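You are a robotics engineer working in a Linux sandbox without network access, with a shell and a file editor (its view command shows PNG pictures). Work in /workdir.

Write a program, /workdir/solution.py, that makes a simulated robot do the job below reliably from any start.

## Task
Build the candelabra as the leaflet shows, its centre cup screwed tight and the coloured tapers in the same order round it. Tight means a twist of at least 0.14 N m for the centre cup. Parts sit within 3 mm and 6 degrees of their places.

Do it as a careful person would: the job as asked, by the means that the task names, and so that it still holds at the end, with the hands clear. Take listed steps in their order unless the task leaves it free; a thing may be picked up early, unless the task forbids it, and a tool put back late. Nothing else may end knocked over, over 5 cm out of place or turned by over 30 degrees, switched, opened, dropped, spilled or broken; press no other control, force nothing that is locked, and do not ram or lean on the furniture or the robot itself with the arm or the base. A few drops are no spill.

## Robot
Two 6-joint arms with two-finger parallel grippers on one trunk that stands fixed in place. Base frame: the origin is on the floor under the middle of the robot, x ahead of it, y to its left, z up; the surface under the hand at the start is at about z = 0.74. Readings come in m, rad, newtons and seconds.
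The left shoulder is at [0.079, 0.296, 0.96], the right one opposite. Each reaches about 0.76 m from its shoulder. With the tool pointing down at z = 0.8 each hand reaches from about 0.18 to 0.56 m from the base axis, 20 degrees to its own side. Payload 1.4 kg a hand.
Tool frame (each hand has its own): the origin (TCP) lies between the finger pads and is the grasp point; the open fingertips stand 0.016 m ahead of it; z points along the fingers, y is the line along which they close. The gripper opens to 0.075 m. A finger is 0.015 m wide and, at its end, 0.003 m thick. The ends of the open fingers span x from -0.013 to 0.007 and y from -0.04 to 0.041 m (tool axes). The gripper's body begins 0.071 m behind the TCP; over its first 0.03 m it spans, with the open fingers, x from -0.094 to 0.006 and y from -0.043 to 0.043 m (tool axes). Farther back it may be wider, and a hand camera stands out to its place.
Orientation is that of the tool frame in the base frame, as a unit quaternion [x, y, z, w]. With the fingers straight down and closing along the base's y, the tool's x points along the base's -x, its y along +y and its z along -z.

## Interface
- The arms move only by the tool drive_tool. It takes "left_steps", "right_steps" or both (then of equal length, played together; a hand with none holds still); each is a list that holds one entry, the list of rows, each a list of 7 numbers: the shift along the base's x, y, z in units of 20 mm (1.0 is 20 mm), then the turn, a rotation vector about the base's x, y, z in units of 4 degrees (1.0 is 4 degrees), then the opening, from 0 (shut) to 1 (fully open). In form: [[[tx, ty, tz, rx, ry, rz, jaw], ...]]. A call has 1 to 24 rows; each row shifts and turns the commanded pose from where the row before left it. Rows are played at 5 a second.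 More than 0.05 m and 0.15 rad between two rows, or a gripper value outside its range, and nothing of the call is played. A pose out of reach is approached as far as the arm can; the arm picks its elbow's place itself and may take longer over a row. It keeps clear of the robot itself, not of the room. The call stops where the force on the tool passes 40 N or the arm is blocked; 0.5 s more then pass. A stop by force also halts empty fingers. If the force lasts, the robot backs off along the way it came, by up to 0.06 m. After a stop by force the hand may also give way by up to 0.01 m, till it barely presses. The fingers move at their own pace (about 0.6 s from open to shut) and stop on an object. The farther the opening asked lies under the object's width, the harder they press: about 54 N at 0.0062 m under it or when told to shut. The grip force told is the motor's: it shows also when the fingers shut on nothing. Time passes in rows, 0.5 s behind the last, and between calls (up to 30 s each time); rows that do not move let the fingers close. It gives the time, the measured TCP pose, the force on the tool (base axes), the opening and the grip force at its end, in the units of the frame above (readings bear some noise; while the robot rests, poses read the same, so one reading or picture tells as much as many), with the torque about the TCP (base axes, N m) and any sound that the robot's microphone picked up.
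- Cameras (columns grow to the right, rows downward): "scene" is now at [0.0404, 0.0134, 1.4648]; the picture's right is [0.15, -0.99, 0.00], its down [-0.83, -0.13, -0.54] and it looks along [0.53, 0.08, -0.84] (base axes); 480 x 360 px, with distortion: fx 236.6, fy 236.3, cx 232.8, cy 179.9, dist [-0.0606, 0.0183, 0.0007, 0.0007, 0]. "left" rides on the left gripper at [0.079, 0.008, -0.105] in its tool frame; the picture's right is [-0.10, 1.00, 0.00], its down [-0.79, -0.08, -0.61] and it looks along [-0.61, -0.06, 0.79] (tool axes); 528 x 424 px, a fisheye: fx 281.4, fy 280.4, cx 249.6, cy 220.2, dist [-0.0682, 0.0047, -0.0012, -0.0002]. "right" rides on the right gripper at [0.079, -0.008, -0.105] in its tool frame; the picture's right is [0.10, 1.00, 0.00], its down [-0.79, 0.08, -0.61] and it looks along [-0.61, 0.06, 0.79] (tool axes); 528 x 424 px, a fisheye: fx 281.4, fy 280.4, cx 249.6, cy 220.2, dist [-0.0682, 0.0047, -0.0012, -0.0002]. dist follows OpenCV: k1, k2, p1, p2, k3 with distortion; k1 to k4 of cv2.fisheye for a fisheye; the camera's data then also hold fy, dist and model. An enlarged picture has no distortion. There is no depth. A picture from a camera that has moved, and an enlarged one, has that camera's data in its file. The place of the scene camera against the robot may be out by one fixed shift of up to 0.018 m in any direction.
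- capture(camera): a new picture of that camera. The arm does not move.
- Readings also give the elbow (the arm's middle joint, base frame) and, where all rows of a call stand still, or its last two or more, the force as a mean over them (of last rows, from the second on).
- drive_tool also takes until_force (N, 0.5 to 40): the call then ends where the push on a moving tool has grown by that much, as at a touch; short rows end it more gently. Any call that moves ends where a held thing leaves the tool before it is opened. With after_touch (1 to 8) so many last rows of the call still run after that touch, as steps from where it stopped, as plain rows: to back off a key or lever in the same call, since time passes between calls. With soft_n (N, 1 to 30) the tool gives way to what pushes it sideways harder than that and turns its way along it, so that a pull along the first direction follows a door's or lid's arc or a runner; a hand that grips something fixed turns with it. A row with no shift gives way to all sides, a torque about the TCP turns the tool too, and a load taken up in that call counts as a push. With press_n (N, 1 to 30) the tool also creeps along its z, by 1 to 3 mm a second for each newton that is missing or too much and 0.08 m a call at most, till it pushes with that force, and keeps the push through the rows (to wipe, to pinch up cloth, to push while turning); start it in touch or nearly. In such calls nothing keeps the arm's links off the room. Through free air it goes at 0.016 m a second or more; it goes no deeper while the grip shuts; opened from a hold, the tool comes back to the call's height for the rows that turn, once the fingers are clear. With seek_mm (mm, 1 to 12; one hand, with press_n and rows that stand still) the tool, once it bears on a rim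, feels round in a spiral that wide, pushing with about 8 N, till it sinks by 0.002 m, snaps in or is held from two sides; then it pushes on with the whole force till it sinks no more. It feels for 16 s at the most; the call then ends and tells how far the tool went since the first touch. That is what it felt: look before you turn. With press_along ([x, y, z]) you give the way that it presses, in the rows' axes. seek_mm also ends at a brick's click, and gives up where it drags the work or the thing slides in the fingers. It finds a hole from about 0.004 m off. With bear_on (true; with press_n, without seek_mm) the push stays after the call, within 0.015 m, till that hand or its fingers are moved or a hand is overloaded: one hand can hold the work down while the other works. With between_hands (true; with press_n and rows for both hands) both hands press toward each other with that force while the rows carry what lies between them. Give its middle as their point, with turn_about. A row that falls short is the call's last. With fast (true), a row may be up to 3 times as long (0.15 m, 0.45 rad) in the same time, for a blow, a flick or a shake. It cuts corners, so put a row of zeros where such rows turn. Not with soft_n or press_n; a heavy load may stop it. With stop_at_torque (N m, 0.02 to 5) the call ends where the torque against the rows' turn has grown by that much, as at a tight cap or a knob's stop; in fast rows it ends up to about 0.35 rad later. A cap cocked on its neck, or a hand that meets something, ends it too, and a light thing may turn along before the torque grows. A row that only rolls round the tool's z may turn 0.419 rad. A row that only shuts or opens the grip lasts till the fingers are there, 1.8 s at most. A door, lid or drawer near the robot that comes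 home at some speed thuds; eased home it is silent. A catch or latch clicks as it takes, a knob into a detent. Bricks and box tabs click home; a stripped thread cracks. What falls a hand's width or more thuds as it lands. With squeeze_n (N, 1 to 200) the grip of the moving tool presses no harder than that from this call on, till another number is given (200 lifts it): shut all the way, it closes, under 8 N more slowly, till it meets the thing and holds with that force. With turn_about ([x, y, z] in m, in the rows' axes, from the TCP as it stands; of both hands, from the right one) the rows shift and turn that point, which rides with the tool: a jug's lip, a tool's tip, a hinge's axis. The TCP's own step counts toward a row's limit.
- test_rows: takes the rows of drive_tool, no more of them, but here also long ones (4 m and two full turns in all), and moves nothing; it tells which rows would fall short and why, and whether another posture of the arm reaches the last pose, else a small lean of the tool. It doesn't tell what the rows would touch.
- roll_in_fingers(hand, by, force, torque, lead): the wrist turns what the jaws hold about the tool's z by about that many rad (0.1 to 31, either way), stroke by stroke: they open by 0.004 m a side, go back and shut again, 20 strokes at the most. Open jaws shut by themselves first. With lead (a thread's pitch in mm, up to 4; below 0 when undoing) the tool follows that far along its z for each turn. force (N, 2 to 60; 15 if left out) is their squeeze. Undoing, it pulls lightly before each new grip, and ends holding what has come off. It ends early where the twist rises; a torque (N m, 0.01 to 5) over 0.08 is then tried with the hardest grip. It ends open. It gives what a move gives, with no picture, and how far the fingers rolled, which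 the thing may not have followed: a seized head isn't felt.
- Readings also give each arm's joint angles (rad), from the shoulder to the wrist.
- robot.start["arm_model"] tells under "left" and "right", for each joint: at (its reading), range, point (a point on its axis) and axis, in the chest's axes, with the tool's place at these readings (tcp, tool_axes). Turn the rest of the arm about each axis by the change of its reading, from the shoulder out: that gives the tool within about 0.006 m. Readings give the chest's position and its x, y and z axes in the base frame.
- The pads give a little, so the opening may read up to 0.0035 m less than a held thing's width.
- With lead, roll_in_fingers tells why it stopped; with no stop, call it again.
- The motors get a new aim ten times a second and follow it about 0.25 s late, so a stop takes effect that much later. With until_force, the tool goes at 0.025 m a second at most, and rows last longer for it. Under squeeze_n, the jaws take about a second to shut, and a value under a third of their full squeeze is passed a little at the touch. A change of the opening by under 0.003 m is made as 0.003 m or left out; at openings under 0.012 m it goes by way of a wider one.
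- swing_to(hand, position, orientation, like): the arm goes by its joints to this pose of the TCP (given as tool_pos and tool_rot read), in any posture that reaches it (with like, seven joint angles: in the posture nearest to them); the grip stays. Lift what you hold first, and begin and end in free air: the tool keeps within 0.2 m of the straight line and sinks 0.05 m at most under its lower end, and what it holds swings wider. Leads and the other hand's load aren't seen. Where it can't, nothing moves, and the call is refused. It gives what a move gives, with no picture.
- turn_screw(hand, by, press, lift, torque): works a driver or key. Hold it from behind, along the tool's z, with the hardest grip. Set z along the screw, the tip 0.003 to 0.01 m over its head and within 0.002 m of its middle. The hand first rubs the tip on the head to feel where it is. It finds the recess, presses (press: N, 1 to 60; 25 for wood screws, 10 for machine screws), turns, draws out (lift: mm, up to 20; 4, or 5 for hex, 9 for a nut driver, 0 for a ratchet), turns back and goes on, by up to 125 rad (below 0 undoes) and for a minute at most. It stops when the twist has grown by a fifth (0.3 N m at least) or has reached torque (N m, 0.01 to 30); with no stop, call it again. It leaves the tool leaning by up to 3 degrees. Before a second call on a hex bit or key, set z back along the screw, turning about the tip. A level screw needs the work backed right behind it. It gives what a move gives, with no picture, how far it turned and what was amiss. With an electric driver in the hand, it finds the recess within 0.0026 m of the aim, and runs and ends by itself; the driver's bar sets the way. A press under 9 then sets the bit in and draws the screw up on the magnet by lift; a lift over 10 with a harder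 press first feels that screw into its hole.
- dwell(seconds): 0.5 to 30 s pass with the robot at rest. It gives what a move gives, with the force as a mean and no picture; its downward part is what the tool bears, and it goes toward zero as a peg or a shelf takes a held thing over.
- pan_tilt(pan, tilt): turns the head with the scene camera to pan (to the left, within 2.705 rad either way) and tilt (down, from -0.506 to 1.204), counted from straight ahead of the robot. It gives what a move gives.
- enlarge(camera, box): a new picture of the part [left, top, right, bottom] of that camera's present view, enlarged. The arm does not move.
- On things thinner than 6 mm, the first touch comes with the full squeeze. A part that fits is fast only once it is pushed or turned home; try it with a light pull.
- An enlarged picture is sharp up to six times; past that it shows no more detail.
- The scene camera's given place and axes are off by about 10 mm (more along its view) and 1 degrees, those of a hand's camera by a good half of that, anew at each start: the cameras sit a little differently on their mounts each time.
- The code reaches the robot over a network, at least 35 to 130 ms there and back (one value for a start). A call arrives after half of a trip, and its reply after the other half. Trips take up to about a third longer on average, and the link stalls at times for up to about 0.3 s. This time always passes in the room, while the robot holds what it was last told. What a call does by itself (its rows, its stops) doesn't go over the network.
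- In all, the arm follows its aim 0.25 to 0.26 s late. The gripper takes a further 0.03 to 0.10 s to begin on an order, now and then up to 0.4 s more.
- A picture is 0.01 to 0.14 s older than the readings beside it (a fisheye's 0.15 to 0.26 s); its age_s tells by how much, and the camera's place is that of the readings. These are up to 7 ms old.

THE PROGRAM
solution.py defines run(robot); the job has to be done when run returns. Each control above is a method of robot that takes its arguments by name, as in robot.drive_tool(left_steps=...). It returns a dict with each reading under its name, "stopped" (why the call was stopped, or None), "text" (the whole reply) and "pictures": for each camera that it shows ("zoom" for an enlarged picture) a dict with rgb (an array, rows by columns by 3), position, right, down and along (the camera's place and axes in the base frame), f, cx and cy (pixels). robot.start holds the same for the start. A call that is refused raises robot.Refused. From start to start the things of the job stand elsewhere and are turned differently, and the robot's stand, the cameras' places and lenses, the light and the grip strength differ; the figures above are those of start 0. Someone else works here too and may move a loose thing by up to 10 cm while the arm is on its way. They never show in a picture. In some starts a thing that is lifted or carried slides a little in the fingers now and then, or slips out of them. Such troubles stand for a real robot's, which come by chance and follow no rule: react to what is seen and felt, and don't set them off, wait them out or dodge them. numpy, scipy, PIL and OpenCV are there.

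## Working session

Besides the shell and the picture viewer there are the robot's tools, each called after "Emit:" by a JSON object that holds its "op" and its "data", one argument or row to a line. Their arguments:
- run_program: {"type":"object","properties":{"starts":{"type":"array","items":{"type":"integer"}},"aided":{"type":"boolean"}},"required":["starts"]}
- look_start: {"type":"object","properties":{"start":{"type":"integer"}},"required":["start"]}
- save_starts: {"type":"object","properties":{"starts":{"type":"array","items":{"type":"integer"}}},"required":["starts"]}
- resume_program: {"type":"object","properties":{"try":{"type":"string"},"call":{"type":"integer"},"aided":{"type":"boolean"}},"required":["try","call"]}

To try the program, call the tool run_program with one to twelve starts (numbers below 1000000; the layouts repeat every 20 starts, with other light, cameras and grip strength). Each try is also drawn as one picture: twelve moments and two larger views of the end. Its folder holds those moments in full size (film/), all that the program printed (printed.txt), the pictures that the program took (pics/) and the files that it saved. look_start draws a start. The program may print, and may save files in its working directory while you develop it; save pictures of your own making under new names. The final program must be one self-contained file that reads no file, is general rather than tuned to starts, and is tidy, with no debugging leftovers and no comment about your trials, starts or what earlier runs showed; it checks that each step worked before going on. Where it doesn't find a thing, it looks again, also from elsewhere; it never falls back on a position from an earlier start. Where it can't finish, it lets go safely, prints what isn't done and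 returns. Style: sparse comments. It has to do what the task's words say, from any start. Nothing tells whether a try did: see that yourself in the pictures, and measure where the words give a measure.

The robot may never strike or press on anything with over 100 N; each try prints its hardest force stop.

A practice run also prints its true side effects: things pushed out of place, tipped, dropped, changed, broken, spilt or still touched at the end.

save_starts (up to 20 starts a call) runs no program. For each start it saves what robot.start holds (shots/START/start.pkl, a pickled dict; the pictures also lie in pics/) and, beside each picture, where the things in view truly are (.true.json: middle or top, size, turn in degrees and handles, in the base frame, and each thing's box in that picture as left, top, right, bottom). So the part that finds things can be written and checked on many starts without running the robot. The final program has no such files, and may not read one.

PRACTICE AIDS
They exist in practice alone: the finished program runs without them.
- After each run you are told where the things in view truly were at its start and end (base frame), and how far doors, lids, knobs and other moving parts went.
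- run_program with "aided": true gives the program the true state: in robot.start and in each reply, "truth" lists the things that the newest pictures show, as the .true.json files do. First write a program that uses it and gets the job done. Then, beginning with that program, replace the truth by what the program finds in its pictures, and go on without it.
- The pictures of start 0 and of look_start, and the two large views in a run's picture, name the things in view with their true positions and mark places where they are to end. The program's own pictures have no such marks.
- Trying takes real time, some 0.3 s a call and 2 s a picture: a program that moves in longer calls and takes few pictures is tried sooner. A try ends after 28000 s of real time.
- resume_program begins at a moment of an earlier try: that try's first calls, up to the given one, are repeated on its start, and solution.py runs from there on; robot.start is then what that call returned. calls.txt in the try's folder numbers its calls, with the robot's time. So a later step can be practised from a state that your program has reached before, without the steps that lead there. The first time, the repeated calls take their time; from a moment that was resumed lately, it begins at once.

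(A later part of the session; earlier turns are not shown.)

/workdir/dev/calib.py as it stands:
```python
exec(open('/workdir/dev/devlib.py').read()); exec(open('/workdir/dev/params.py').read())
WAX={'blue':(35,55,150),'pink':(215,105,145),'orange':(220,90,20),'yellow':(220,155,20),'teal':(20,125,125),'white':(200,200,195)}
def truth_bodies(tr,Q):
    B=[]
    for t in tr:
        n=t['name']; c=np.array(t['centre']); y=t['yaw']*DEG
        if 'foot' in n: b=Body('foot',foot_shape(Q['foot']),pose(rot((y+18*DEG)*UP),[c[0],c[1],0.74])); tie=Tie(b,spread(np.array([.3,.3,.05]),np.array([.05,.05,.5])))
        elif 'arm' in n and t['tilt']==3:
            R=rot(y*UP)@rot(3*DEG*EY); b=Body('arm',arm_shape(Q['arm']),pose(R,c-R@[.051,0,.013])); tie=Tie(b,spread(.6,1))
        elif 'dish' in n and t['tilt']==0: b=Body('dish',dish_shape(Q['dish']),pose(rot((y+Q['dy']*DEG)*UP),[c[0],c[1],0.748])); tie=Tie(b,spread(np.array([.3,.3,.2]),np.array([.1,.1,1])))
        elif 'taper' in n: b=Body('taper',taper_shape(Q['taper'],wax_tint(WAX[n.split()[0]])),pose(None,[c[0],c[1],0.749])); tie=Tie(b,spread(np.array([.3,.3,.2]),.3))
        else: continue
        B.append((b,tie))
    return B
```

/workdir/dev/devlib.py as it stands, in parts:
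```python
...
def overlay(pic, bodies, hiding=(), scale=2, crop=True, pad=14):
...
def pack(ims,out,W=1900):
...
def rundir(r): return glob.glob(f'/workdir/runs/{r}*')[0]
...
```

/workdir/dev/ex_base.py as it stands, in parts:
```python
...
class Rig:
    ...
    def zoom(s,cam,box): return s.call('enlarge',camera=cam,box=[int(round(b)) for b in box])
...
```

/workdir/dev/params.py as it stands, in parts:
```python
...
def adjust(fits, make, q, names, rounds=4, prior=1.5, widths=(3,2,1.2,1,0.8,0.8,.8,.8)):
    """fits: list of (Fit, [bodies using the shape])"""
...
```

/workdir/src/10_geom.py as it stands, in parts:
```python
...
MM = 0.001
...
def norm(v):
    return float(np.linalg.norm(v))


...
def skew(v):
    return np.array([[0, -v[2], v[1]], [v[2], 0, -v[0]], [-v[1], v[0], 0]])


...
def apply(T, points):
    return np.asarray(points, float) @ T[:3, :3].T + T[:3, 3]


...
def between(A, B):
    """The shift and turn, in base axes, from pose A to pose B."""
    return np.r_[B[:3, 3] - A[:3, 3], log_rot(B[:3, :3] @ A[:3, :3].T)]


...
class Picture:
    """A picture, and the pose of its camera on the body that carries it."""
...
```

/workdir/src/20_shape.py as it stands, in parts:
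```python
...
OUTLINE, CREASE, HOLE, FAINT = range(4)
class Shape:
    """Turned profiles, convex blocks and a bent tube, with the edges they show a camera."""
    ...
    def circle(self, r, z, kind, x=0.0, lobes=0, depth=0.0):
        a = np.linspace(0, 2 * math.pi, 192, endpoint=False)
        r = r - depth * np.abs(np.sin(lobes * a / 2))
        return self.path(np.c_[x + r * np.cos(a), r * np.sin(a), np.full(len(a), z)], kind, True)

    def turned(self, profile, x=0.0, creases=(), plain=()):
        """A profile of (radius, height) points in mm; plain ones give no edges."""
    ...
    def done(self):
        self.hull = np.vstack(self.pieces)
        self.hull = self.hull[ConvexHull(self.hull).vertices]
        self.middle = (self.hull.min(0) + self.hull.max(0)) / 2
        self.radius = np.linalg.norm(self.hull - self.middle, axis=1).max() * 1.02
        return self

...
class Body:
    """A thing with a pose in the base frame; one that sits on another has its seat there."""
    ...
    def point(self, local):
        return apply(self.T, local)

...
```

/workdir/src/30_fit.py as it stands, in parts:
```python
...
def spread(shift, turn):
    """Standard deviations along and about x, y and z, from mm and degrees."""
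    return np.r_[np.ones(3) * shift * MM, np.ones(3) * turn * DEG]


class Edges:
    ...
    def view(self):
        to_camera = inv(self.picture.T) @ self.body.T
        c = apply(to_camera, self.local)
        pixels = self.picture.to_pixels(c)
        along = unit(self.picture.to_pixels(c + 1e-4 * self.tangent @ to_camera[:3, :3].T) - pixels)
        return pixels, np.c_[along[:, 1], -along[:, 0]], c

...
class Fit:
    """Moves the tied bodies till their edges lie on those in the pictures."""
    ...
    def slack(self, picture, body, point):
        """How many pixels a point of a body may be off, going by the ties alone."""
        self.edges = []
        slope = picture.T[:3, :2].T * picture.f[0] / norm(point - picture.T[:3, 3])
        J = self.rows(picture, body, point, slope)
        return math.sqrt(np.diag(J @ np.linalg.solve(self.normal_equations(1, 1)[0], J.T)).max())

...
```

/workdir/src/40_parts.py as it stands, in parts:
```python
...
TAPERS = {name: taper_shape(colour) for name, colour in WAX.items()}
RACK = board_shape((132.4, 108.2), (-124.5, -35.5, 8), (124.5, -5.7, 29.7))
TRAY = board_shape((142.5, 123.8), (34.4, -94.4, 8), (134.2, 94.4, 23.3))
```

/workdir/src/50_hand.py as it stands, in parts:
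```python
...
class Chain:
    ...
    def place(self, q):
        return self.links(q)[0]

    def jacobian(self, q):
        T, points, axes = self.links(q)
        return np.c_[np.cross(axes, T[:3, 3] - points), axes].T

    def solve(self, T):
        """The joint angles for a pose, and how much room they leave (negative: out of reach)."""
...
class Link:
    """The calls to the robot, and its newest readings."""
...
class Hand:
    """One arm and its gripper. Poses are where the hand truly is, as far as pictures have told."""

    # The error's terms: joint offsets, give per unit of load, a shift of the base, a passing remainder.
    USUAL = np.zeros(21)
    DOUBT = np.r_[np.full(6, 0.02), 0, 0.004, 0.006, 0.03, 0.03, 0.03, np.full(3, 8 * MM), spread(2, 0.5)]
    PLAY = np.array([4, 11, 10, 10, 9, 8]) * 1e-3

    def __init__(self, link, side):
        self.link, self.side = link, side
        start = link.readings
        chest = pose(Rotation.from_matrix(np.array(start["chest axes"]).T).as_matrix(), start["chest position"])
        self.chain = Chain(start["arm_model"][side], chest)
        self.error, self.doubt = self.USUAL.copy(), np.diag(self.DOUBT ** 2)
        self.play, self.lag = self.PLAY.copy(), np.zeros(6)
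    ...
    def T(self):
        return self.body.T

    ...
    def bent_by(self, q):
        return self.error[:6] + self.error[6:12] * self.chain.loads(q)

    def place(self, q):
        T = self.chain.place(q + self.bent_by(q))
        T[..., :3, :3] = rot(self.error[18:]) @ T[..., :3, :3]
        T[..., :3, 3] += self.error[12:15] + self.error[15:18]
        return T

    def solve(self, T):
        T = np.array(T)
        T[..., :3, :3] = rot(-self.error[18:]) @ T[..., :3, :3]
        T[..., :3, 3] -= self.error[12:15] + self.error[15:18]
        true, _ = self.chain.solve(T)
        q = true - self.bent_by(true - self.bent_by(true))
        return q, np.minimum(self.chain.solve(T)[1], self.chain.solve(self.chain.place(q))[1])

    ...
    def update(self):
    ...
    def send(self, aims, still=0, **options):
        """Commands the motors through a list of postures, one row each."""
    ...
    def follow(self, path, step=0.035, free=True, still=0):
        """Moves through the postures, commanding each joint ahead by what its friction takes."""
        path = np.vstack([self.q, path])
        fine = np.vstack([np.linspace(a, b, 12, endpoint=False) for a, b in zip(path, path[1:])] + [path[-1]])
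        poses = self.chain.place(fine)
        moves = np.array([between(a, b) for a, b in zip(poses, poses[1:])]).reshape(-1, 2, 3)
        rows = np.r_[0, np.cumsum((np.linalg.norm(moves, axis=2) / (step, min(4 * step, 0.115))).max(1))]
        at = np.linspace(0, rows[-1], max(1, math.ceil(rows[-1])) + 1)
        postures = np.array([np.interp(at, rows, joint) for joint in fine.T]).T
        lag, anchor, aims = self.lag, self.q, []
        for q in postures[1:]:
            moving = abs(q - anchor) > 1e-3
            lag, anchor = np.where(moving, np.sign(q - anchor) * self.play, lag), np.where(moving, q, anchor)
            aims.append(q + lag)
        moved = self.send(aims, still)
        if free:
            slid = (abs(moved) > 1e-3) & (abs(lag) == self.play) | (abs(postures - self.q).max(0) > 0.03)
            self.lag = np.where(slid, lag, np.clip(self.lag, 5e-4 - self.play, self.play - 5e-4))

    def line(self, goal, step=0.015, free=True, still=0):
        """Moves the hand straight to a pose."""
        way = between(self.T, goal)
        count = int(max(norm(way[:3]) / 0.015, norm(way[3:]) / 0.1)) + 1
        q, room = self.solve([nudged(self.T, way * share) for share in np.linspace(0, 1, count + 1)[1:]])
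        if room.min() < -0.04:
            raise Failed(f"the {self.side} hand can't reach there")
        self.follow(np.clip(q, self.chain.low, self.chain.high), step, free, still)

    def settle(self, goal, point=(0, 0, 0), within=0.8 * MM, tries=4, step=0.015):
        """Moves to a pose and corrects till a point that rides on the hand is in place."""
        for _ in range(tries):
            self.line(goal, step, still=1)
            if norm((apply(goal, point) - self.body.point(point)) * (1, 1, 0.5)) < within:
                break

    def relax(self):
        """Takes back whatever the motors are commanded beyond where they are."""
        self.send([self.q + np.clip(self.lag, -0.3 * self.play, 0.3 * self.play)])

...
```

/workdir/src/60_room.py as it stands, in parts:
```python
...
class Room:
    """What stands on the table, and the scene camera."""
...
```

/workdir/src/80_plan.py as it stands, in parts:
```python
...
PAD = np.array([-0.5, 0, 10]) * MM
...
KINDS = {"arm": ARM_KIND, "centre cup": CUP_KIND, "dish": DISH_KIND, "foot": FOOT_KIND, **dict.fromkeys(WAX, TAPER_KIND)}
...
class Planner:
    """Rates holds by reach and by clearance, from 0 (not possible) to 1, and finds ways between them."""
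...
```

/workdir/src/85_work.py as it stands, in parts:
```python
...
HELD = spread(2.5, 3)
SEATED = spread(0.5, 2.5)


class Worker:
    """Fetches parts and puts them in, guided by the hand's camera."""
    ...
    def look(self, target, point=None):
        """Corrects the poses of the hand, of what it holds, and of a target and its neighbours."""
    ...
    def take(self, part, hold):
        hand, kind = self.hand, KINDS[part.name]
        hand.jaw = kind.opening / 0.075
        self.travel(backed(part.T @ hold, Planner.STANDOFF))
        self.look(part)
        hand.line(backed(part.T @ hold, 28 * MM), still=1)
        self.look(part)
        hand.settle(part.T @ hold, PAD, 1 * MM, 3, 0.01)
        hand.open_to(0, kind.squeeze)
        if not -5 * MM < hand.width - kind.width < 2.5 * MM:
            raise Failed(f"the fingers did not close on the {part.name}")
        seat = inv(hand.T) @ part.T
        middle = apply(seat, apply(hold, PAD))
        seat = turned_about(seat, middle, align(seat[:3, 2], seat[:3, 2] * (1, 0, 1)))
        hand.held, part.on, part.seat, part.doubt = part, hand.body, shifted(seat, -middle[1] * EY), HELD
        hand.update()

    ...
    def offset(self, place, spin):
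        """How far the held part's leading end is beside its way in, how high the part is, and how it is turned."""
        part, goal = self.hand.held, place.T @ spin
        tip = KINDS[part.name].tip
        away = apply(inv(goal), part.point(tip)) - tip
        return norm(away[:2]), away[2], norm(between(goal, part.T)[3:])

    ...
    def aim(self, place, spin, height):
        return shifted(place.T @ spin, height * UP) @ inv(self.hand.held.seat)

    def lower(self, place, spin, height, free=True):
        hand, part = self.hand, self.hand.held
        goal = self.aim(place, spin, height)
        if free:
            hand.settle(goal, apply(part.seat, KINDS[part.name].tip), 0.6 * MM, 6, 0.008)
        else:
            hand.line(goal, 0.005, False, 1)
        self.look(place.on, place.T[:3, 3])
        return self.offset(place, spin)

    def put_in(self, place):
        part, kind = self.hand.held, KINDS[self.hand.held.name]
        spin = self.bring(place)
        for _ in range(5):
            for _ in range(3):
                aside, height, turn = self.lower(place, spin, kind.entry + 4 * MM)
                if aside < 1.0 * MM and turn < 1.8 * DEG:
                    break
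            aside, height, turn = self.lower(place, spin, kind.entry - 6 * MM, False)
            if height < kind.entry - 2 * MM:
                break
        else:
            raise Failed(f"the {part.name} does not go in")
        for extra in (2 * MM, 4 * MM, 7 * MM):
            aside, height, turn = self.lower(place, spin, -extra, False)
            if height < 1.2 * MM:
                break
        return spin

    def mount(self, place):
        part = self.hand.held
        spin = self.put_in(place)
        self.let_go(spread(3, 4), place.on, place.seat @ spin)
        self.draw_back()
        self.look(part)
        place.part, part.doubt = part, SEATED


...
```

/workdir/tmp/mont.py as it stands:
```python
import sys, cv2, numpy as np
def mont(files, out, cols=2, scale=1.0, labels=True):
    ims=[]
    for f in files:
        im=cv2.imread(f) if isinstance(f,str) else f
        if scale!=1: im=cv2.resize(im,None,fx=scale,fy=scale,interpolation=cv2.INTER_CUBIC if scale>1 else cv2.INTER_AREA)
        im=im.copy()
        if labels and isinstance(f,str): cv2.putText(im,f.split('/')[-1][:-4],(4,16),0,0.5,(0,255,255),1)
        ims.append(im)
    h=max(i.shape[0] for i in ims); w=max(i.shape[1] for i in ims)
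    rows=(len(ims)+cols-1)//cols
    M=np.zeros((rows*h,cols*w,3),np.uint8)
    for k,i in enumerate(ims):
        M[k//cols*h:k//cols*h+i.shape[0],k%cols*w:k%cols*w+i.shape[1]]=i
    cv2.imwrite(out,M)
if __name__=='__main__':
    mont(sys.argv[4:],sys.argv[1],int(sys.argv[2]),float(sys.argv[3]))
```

View /workdir/tmp/a.png

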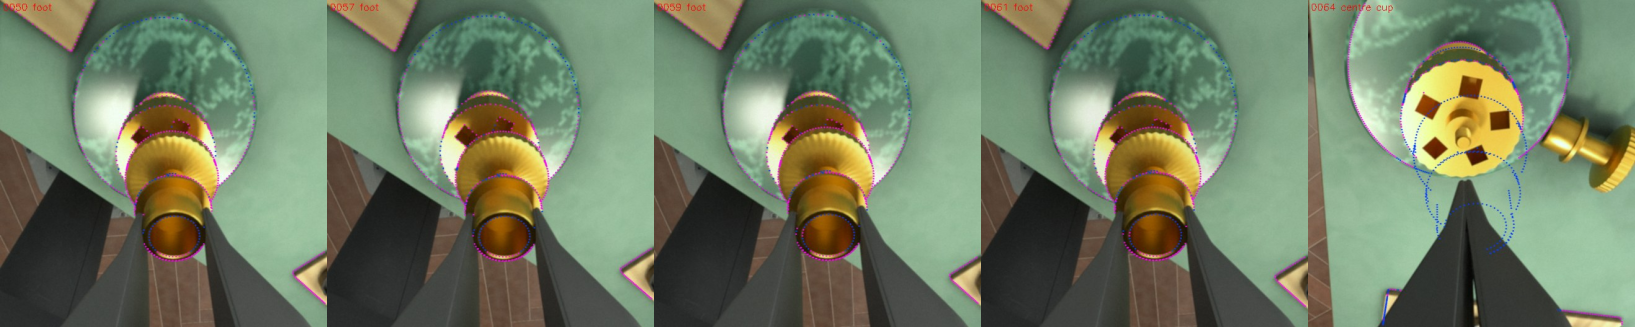

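```bash
cd /workdir && python3 - <<'E'
exec(open('/workdir/dev/devlib.py').read())
D=pickle.load(open('runs/010_start1/looks.pkl','rb'))
np.set_printoptions(precision=1,suppress=True,linewidth=200,formatter={'float':lambda x:'%5.1f'%x})
cum=np.zeros(6); prev=None
for r in D['sends']:
    if r['side']!='left' or r['call']<34: continue
    dc=r['aims'][-1]-(r['q0']+r['lag0']); dq=r['q1']-r['q0']; cum+=dc-dq
    if r['call']<=36: cum=r['aims'][-1]-r['q1']
    print(r['call'],len(r['aims']),'dcmd',np.clip(dc*1e3,-99,99),'dq',np.clip(dq*1e3,-99,99),'lag',cum*1e3)
E
```

```text
34 31 dcmd [ 99.0 -99.0 -64.5  99.0 -27.8 -99.0] dq [ 99.0 -99.0 -99.0  99.0 -31.0 -99.0] lag [  9.6 -37.8  75.8 -68.9   9.5  -4.5]
37 3 dcmd [ 15.9 -49.1  99.0 -99.0  45.1  34.2] dq [ 16.6 -24.2  99.0 -99.0  38.8  21.7] lag [  8.8 -62.7  91.7 -72.7  15.8   8.0]
38 1 dcmd [ -9.6  -3.2 -24.1  -3.6 -31.1 -19.4] dq [ -4.4  -4.5  -7.0  -4.6 -17.5  -7.0] lag [  3.7 -61.4  74.6 -71.6   2.2  -4.4]
39 1 dcmd [ 10.7  23.2  22.8  21.1  22.2  19.7] dq [  4.6   0.7   9.1  14.7   9.9   8.7] lag [  9.7 -38.9  88.3 -65.3  14.5   6.6]
40 1 dcmd [-10.0   0.5 -26.3 -33.6 -23.9 -21.1] dq [ -2.5   1.5  -8.5 -28.1 -11.9  -5.2] lag [  2.2 -39.8  70.6 -70.9   2.5  -9.3]
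41 1 dcmd [  0.4  -1.0  22.3  34.4  23.8   0.2] dq [ -0.2  -1.5  12.0  19.8  10.0  -4.1] lag [  2.8 -39.3  80.8 -56.3  16.2  -5.0]
42 1 dcmd [  0.5   0.5 -29.8 -25.4 -22.4  20.3] dq [ -0.2   1.2 -19.9 -14.6 -11.8  12.9] lag [  3.4 -40.1  70.8 -67.0   5.5   2.4]
44 1 dcmd [  9.1 -23.7  37.3  27.4  26.5 -22.6] dq [  3.4  -2.8  19.7  19.7  15.5 -12.4] lag [  9.1 -60.9  88.5 -59.3  16.5  -7.7]
45 1 dcmd [ -9.3  -0.5 -22.6 -32.2 -25.3  21.8] dq [ -2.2  -0.2  -7.2 -18.2 -10.5  13.6] lag [  2.1 -61.3  73.1 -73.3   1.7   0.5]
46 1 dcmd [  0.8  -0.3  24.4  26.0  20.9 -23.8] dq [  0.4  -1.0   2.0  18.4   5.5 -14.1] lag [  2.6 -60.6  95.6 -65.7  17.1  -9.1]
47 1 dcmd [  0.3   0.7   2.3 -32.3 -20.8  22.3] dq [  1.6  -0.7  12.1 -28.5  -6.5  13.2] lag [  1.4 -59.3  85.8 -69.6   2.9  -0.0]
48 1 dcmd [ -1.9  20.9 -30.0  36.2  21.4 -22.9] dq [ -2.3   0.6 -10.4  24.3  11.9 -14.1] lag [  1.8 -39.0  66.1 -57.7  12.4  -8.7]
49 1 dcmd [  0.8   0.8   0.2 -28.0 -26.7  23.3] dq [ -2.1   1.6  -8.3 -12.1 -16.1  12.0] lag [  4.7 -39.7  74.6 -73.6   1.9   2.5]
51 1 dcmd [  0.5 -22.0  28.1  22.4  22.2 -25.2] dq [  3.0  -3.5  17.3  10.9   9.1 -12.3] lag [  2.1 -58.2  85.4 -62.2  15.0 -10.4]
52 1 dcmd [ -2.6  24.4 -29.5 -28.4 -23.1  19.0] dq [ -2.0   1.4  -0.6 -21.0  -6.8   3.7] lag [  1.6 -35.2  56.5 -69.6  -1.4   4.9]
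53 1 dcmd [ -0.6   1.0  -9.6  32.7  19.5  -0.7] dq [  0.1   3.4 -18.9  20.5   6.7   2.0] lag [  0.9 -37.6  65.8 -57.5  11.5   2.2]
54 1 dcmd [ -0.7 -24.3  29.6 -27.8 -23.3 -18.7] dq [ -1.4  -2.0   6.7 -15.4 -13.8  -9.2] lag [  1.6 -59.9  88.8 -69.9   2.0  -7.4]
55 1 dcmd [  0.6  -0.2   2.8  27.7  26.3  22.5] dq [  0.8  -3.0  12.5  11.8  12.1  12.5] lag [  1.3 -57.1  79.1 -54.0  16.3   2.6]
56 1 dcmd [ -0.3  24.8 -29.9 -24.0 -21.9 -22.0] dq [ -0.5   2.8 -17.5 -13.9  -9.2  -8.5] lag [  1.5 -35.1  66.7 -64.1   3.6 -10.9]
58 3 dcmd [  0.7   4.7  59.4 -24.5  27.4  24.9] dq [  1.2  -2.9  22.9 -15.8  14.5  12.0] lag [  1.1 -27.5 103.1 -72.9  16.6   2.0]
60 3 dcmd [  0.0   4.6  13.5 -16.7 -14.9   7.9] dq [  0.4  -0.2   1.7  -3.1  -0.2   8.5] lag [  0.7 -22.6 114.9 -86.4   1.8   1.4]
62 1 dcmd [  2.5 -20.1 -35.2  29.3   8.1  -1.9] dq [  0.7  -0.1  -2.0   3.2   1.6  -1.2] lag [  2.5 -42.7  81.6 -60.4   8.3   0.7]
```

```bash
cd /workdir && python3 - <<'E'
exec(open('/workdir/dev/devlib.py').read())
D=pickle.load(open('runs/010_start1/looks.pkl','rb'))
class R: start=D['start']
h=Hand(Link(R),'left'); print(h.chain.low,h.chain.high)
for i in (33,34,36):
    n,k,r=D['calls'][i]; print(i+1,[x for x in r['text'].split('\n') if not x.startswith(('left_','right_','chest','head'))],r['left_joint angles'],r['left_contact_force'])
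r=[r for r in D['sends'] if r['call']==34][0]
print(np.c_[r['aims'],h.chain.solve(h.chain.place(r['aims']))[1],h.chain.place(r['aims'])[:,:3,3]][::3].round(2)); print(r['aims'][-1],r['q1'],between(h.chain.place(r['aims'][-1]),h.chain.place(r['q1'])))
E
```

```text
[-2.5831 -1.5359  0.0349 -1.5359  0.0349 -2.0595] [3.0194 2.0595 3.0543 1.5359 3.1067 2.0595]
34 ['t: 44.2', "left joints allow a turn about the tool's z of: [0.873, -3.316]"] [0.654, 0.417, 0.0, 1.384, 1.381, 1.574, -1.07] [-0.1, 0.5, -3.1]
35 ['t: 46.4', "left joints allow a turn about the tool's z of: [0.349, -1.047]"] [0.749, 0.621, 0.0, 1.171, 1.377, 1.578, -1.655] [-2.5, 2.6, -2.8]
37 ['t: 48.1', "left joints allow a turn about the tool's z of: [0.349, -3.84]"] [0.766, 0.597, 0.0, 1.312, 1.248, 1.616, -1.634] [2.3, -1.4, -1.9]
[[ 0.23  0.74  1.34  1.11  1.61  1.07  0.42  0.45  0.17  0.85]
 [ 0.29  0.69  1.35  1.14  1.6   0.79  0.39  0.43  0.16  0.86]
 [ 0.35  0.64  1.37  1.17  1.6   0.51  0.36  0.41  0.16  0.88]
 [ 0.4   0.6   1.38  1.2   1.6   0.23  0.33  0.39  0.15  0.9 ]
 [ 0.46  0.55  1.4   1.23  1.59 -0.05  0.3   0.38  0.15  0.91]
 [ 0.52  0.5   1.41  1.26  1.59 -0.33  0.27  0.37  0.14  0.93]
 [ 0.57  0.45  1.43  1.29  1.59 -0.61  0.24  0.36  0.14  0.94]
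 [ 0.63  0.4   1.44  1.32  1.59 -0.89  0.21  0.36  0.13  0.96]
 [ 0.69  0.35  1.46  1.35  1.59 -1.16  0.18  0.35  0.12  0.97]
 [ 0.75  0.3   1.47  1.38  1.59 -1.44  0.15  0.34  0.1   0.98]
 [ 0.76  0.58  1.25  1.31  1.59 -1.66  0.23  0.4   0.04  0.94]]
[ 0.7584  0.5835  1.2466  1.3075  1.5872 -1.6599] [ 0.7488  0.6213  1.1708  1.3764  1.5777 -1.6553] [0.0018 0.0017 0.0035 0.0142 0.029  0.0142]
```

```bash
cd /workdir && python3 - <<'E'
s=open('src/50_hand.py').read()
s=s.replace("PLAY = np.array([4, 11, 10, 10, 9, 8]) * 1e-3","PLAY = np.array([3.3, 10, 8, 6, 6.5, 6]) * 1e-3\n    JOINT_SETS = np.array(list(itertools.product((0, 1), repeat=6)))")
a=s.index("        moved = self.send(aims, still)"); b=s.index("    def line(self")
s=s[:a]+'''        turning = lag * self.lag < -0.8 * self.play ** 2
        moved = self.send(aims, still)
        if free:
            beyond = np.clip(np.sign(lag) * self.lag - self.play, -8e-3, 8e-3) * turning * (norm(moved) < 0.1)
            self.play = np.clip(self.play + 0.12 * beyond, 0.4 * self.PLAY, 2 * self.PLAY)
            slid = (np.sign(lag) * moved > 8e-4) | (abs(postures - self.q).max(0) > 0.03)
            self.lag = np.where(slid, np.sign(lag) * self.play, np.clip(self.lag, 5e-4 - self.play, self.play - 5e-4))

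'''+s[b:]
a=s.index("    def settle(self"); b=s.index("    def relax(self")
s=s[:a]+'''    def misfit(self, goal, point):
        return np.r_[apply(goal, point) - self.body.point(point), between(self.T, goal)[3:]]

    def nudge(self, goal, point, slack, free=True):
        """A short move toward a pose, by the joints that promise to land best: one that turns back lands worse."""
        J = self.chain.jacobian(self.q + self.bent_by(self.q))
        J[:3] -= skew(self.T[:3, :3] @ point) @ J[3:]
        A, wanted = J / slack[:, None] * self.JOINT_SETS[:, None], self.misfit(goal, point) / slack
        worth = np.linalg.norm(A, axis=1)
        normal = A.transpose(0, 2, 1) @ A + np.eye(6) * (0.002 * worth[:, None] ** 2 + 1)
        steps = np.linalg.solve(normal, (wanted @ A)[..., None])[..., 0]
        scatter = np.where(np.sign(steps) * self.lag > 0.6 * self.play, 8e-4, 0.35 * self.play) + 0.04 * abs(steps)
        cost = (((A @ steps[..., None])[..., 0] - wanted) ** 2 + (scatter * worth) ** 2).sum(1)
        step = steps[1 + cost[1:].argmin()]
        self.follow([self.q + np.where(abs(step) > 4e-4, np.sign(step) * np.maximum(abs(step), 1.1e-3), 0)], 0.005, free, 1)

    def settle(self, goal, point, slack, tries=6):
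        """Moves to a pose, and corrects till a point that rides on the hand is in place within the slack."""
        if norm(self.misfit(goal, point)[:3]) > 7 * MM:
            self.line(goal, 0.01, still=1)
        for _ in range(tries):
            if np.linalg.norm((self.misfit(goal, point) / slack).reshape(2, 3), axis=1).max() < 1:
                break
            self.nudge(goal, point, slack)

'''+s[b:]
open('src/50_hand.py','w').write(s)
s=open('src/85_work.py').read()
s=s.replace("SEATED = spread(0.5, 2.5)\n","SEATED = spread(0.5, 2.5)\nGRASP_SLACK, ENTRY_SLACK = spread(np.array([1.8, 1.8, 1.2]), 2.5), spread(np.array([0.7, 0.7, 2]), 1.3)\n")
s=s.replace("hand.settle(part.T @ hold, PAD, 1 * MM, 3, 0.01)","hand.settle(part.T @ hold, PAD, GRASP_SLACK, 3)")
a=s.index("    def lower(self"); b=s.index("    def mount(self")
s=s[:a]+'''    def lower(self, place, spin, height, free=True):
        hand, part = self.hand, self.hand.held
        goal, tip = self.aim(place, spin, height), apply(part.seat, KINDS[part.name].tip)
        if free:
            hand.settle(goal, tip, ENTRY_SLACK)
        else:
            hand.nudge(goal, tip, ENTRY_SLACK * (1, 1, 0.5, 1, 1, 1), False)
        self.look(place.on, place.T[:3, 3])
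        return self.offset(place, spin)

'''+s[s.index("    def put_in(self"):]
open('src/85_work.py','w').write(s)
E
cat >> dev/devlib.py <<'E'
_LAST=[None]; _grade=Fit.grade
def _g(self): _grade(self); _LAST[0]=self
Fit.grade=_g
_RUNS={}
def run_data(r):
    if r not in _RUNS:
        d=rundir(r); D=pickle.load(open(d+'/looks.pkl','rb')); D['zooms']=dict(zip([i+1 for i,c in enumerate(D['calls']) if c[0]=='enlarge'],sorted(glob.glob(d+'/pics/*zoom.png')))); _RUNS[r]=D
    return _RUNS[r]
def shape_of(n,i): return (RACK,TRAY)[i] if n=='board' else TAPERS[n] if n in WAX else KINDS[n].shape
def rebuild(r,call):
    D=run_data(r); rec=[x for x in D['looks'] if x['call']==call][0]
    class R: start=D['start']
    link=Link(R); room=Room(link); h=Hand(link,rec['side'])
    B=[Body(n,shape_of(n,i),T.copy(),db,None,None if seat is None else seat.copy()) for i,(n,T,db,on,seat) in enumerate(rec['state'])]
    for b,s in zip(B,rec['state']):
        b.on=None if s[3] in (None,-2) else (B+[h.body])[s[3]]
        if b.on is h.body: h.held=b
    room.boards,room.parts=B[:2],B[2:]; h.joints=lambda:rec['q']; h.q=rec['q']; link.readings[h.side+'_gripper_width']=rec['width']; h.update()
    h.error,h.doubt,h.view.mount,h.body.T=rec['error'].copy(),rec['doubt'].copy(),rec['mount'],rec['T0'].copy()
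    if h.held: h.held.T=h.T@h.held.seat
    rgb=np.clip(cv2.imread(D['zooms'][call])[...,::-1]*rec['gain'],0,255).astype(np.uint8)
    h.picture=lambda *a,**k: Picture({**rec['cam'],'rgb':rgb},h.body,h.view.mount)
    return Worker(h,room,Planner(room)),B[rec['target']],rec
def redo(r,call):
    w,t,rec=rebuild(r,call)
    try: w.look(t,*rec['args'][0],**rec['args'][1])
    except Failed as e: print('LOST',e)
    return _LAST[0],w
E
cat > tmp/t7.py <<'E'
exec(open('/workdir/dev/calib.py').read())
fits=[]
for c in (27,29,33,36,59):
    F,w=redo('010_start1',c); fits.append((F,[b for b in F.shown if b.name=='centre cup']))
def cs(q):
    s=Shape(brass_tint)
    s.turned([(0,0),(q['dr'],0),(q['dr'],q['d1']),(8.3,14),(8.3,32),(q['fr']-0.5,q['f0']),(q['fr'],q['f0']+0.4),(q['fr'],q['f1']),(q['r0'],q['f1']),(q['r1'],q['top']-0.6),(q['r1']-0.6,q['top']),(q['ri']+0.5,q['top']),(q['ri'],q['top']-0.5),(q['ri'],q['top']-18),(0,q['top']-18)],plain=(3,8,11,12,13))
    s.circle(q['ri']*MM,(q['top']-0.4)*MM,HOLE)
    return s.done()
q=dict(dr=26,d1=8.2,fr=18.4,f0=36.9,f1=40.6,r0=14.2,r1=13.45,top=60,ri=10.8)
pack([overlay(F.pictures[0],b,F.others,2.6,pad=12) for F,b in fits[:4]],'tmp/a.png')
q=adjust(fits[:2],cs,q,list(q),4)
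E
python3 tmp/t7.py
```

```text
dr=25.91(0.13) d1=8.27(0.65) fr=18.34(0.11) f0=38.05(0.71) f1=40.51(0.67) r0=12.81(0.23) r1=14.04(0.12) top=60.17(0.76) ri=10.82(0.10)
match [np.float64(0.69), np.float64(0.69)]
```

View /workdir/tmp/a.png

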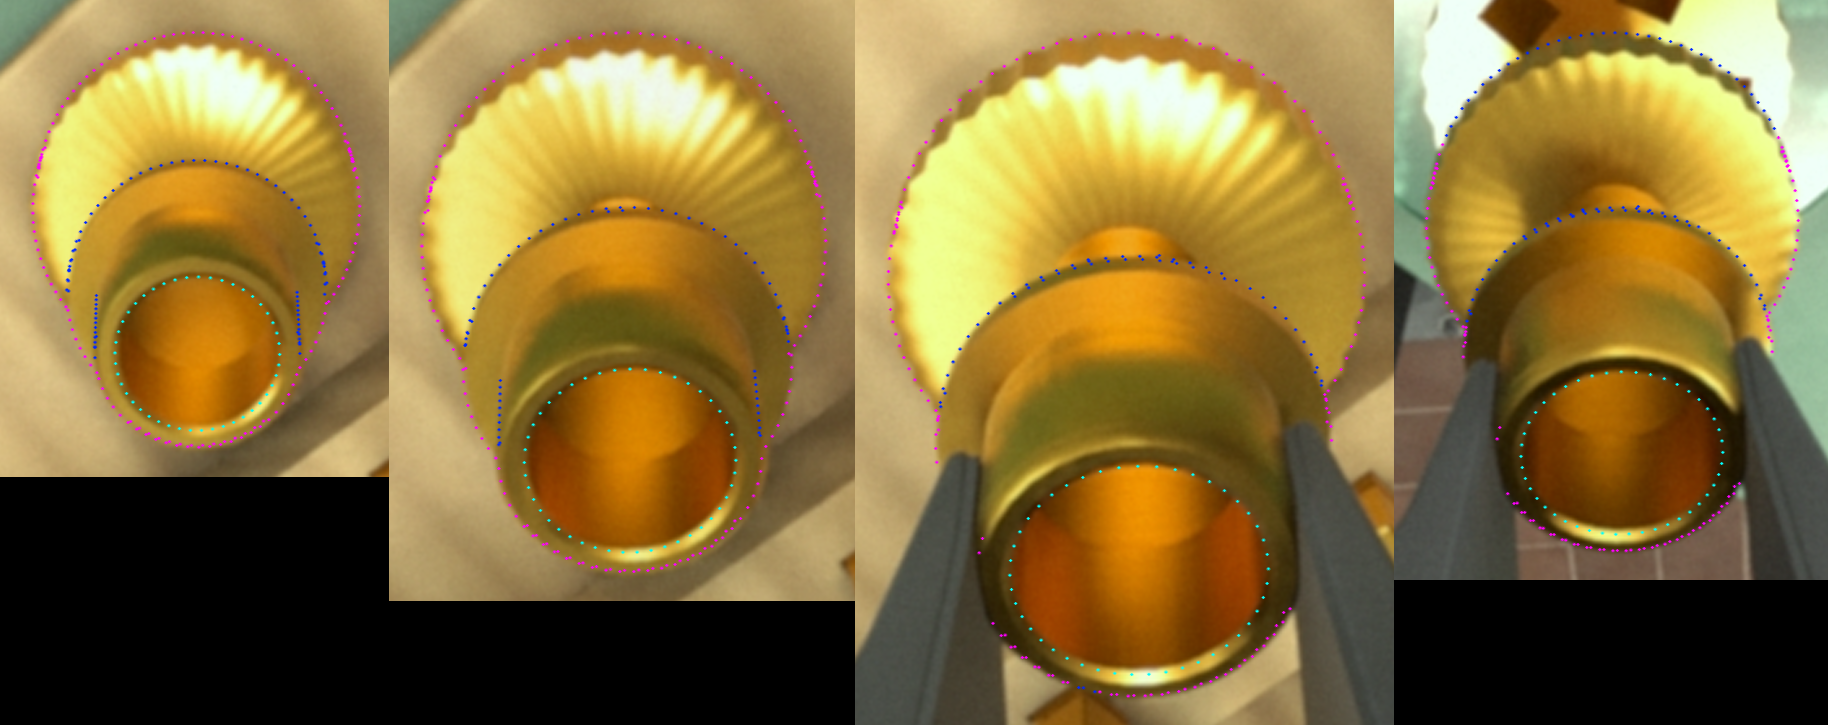

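```bash
cd /workdir; ls; wc -l src/*.py dev/*.py
```

```text
dev
log.txt
pics
runs
shots
solution.py
src
start0
tmp
   185 src/10_geom.py
   179 src/20_shape.py
   313 src/30_fit.py
   124 src/40_parts.py
   284 src/50_hand.py
    97 src/60_room.py
   267 src/70_survey.py
   150 src/80_plan.py
   157 src/85_work.py
    66 src/90_job.py
     4 dev/build.py
    14 dev/calib.py
    89 dev/devlib.py
    59 dev/ex_base.py
    23 dev/ex_cup.py
    65 dev/ex_log.py
    14 dev/ex_survey.py
     7 dev/ov.py
    83 dev/params.py
  2180 total
```

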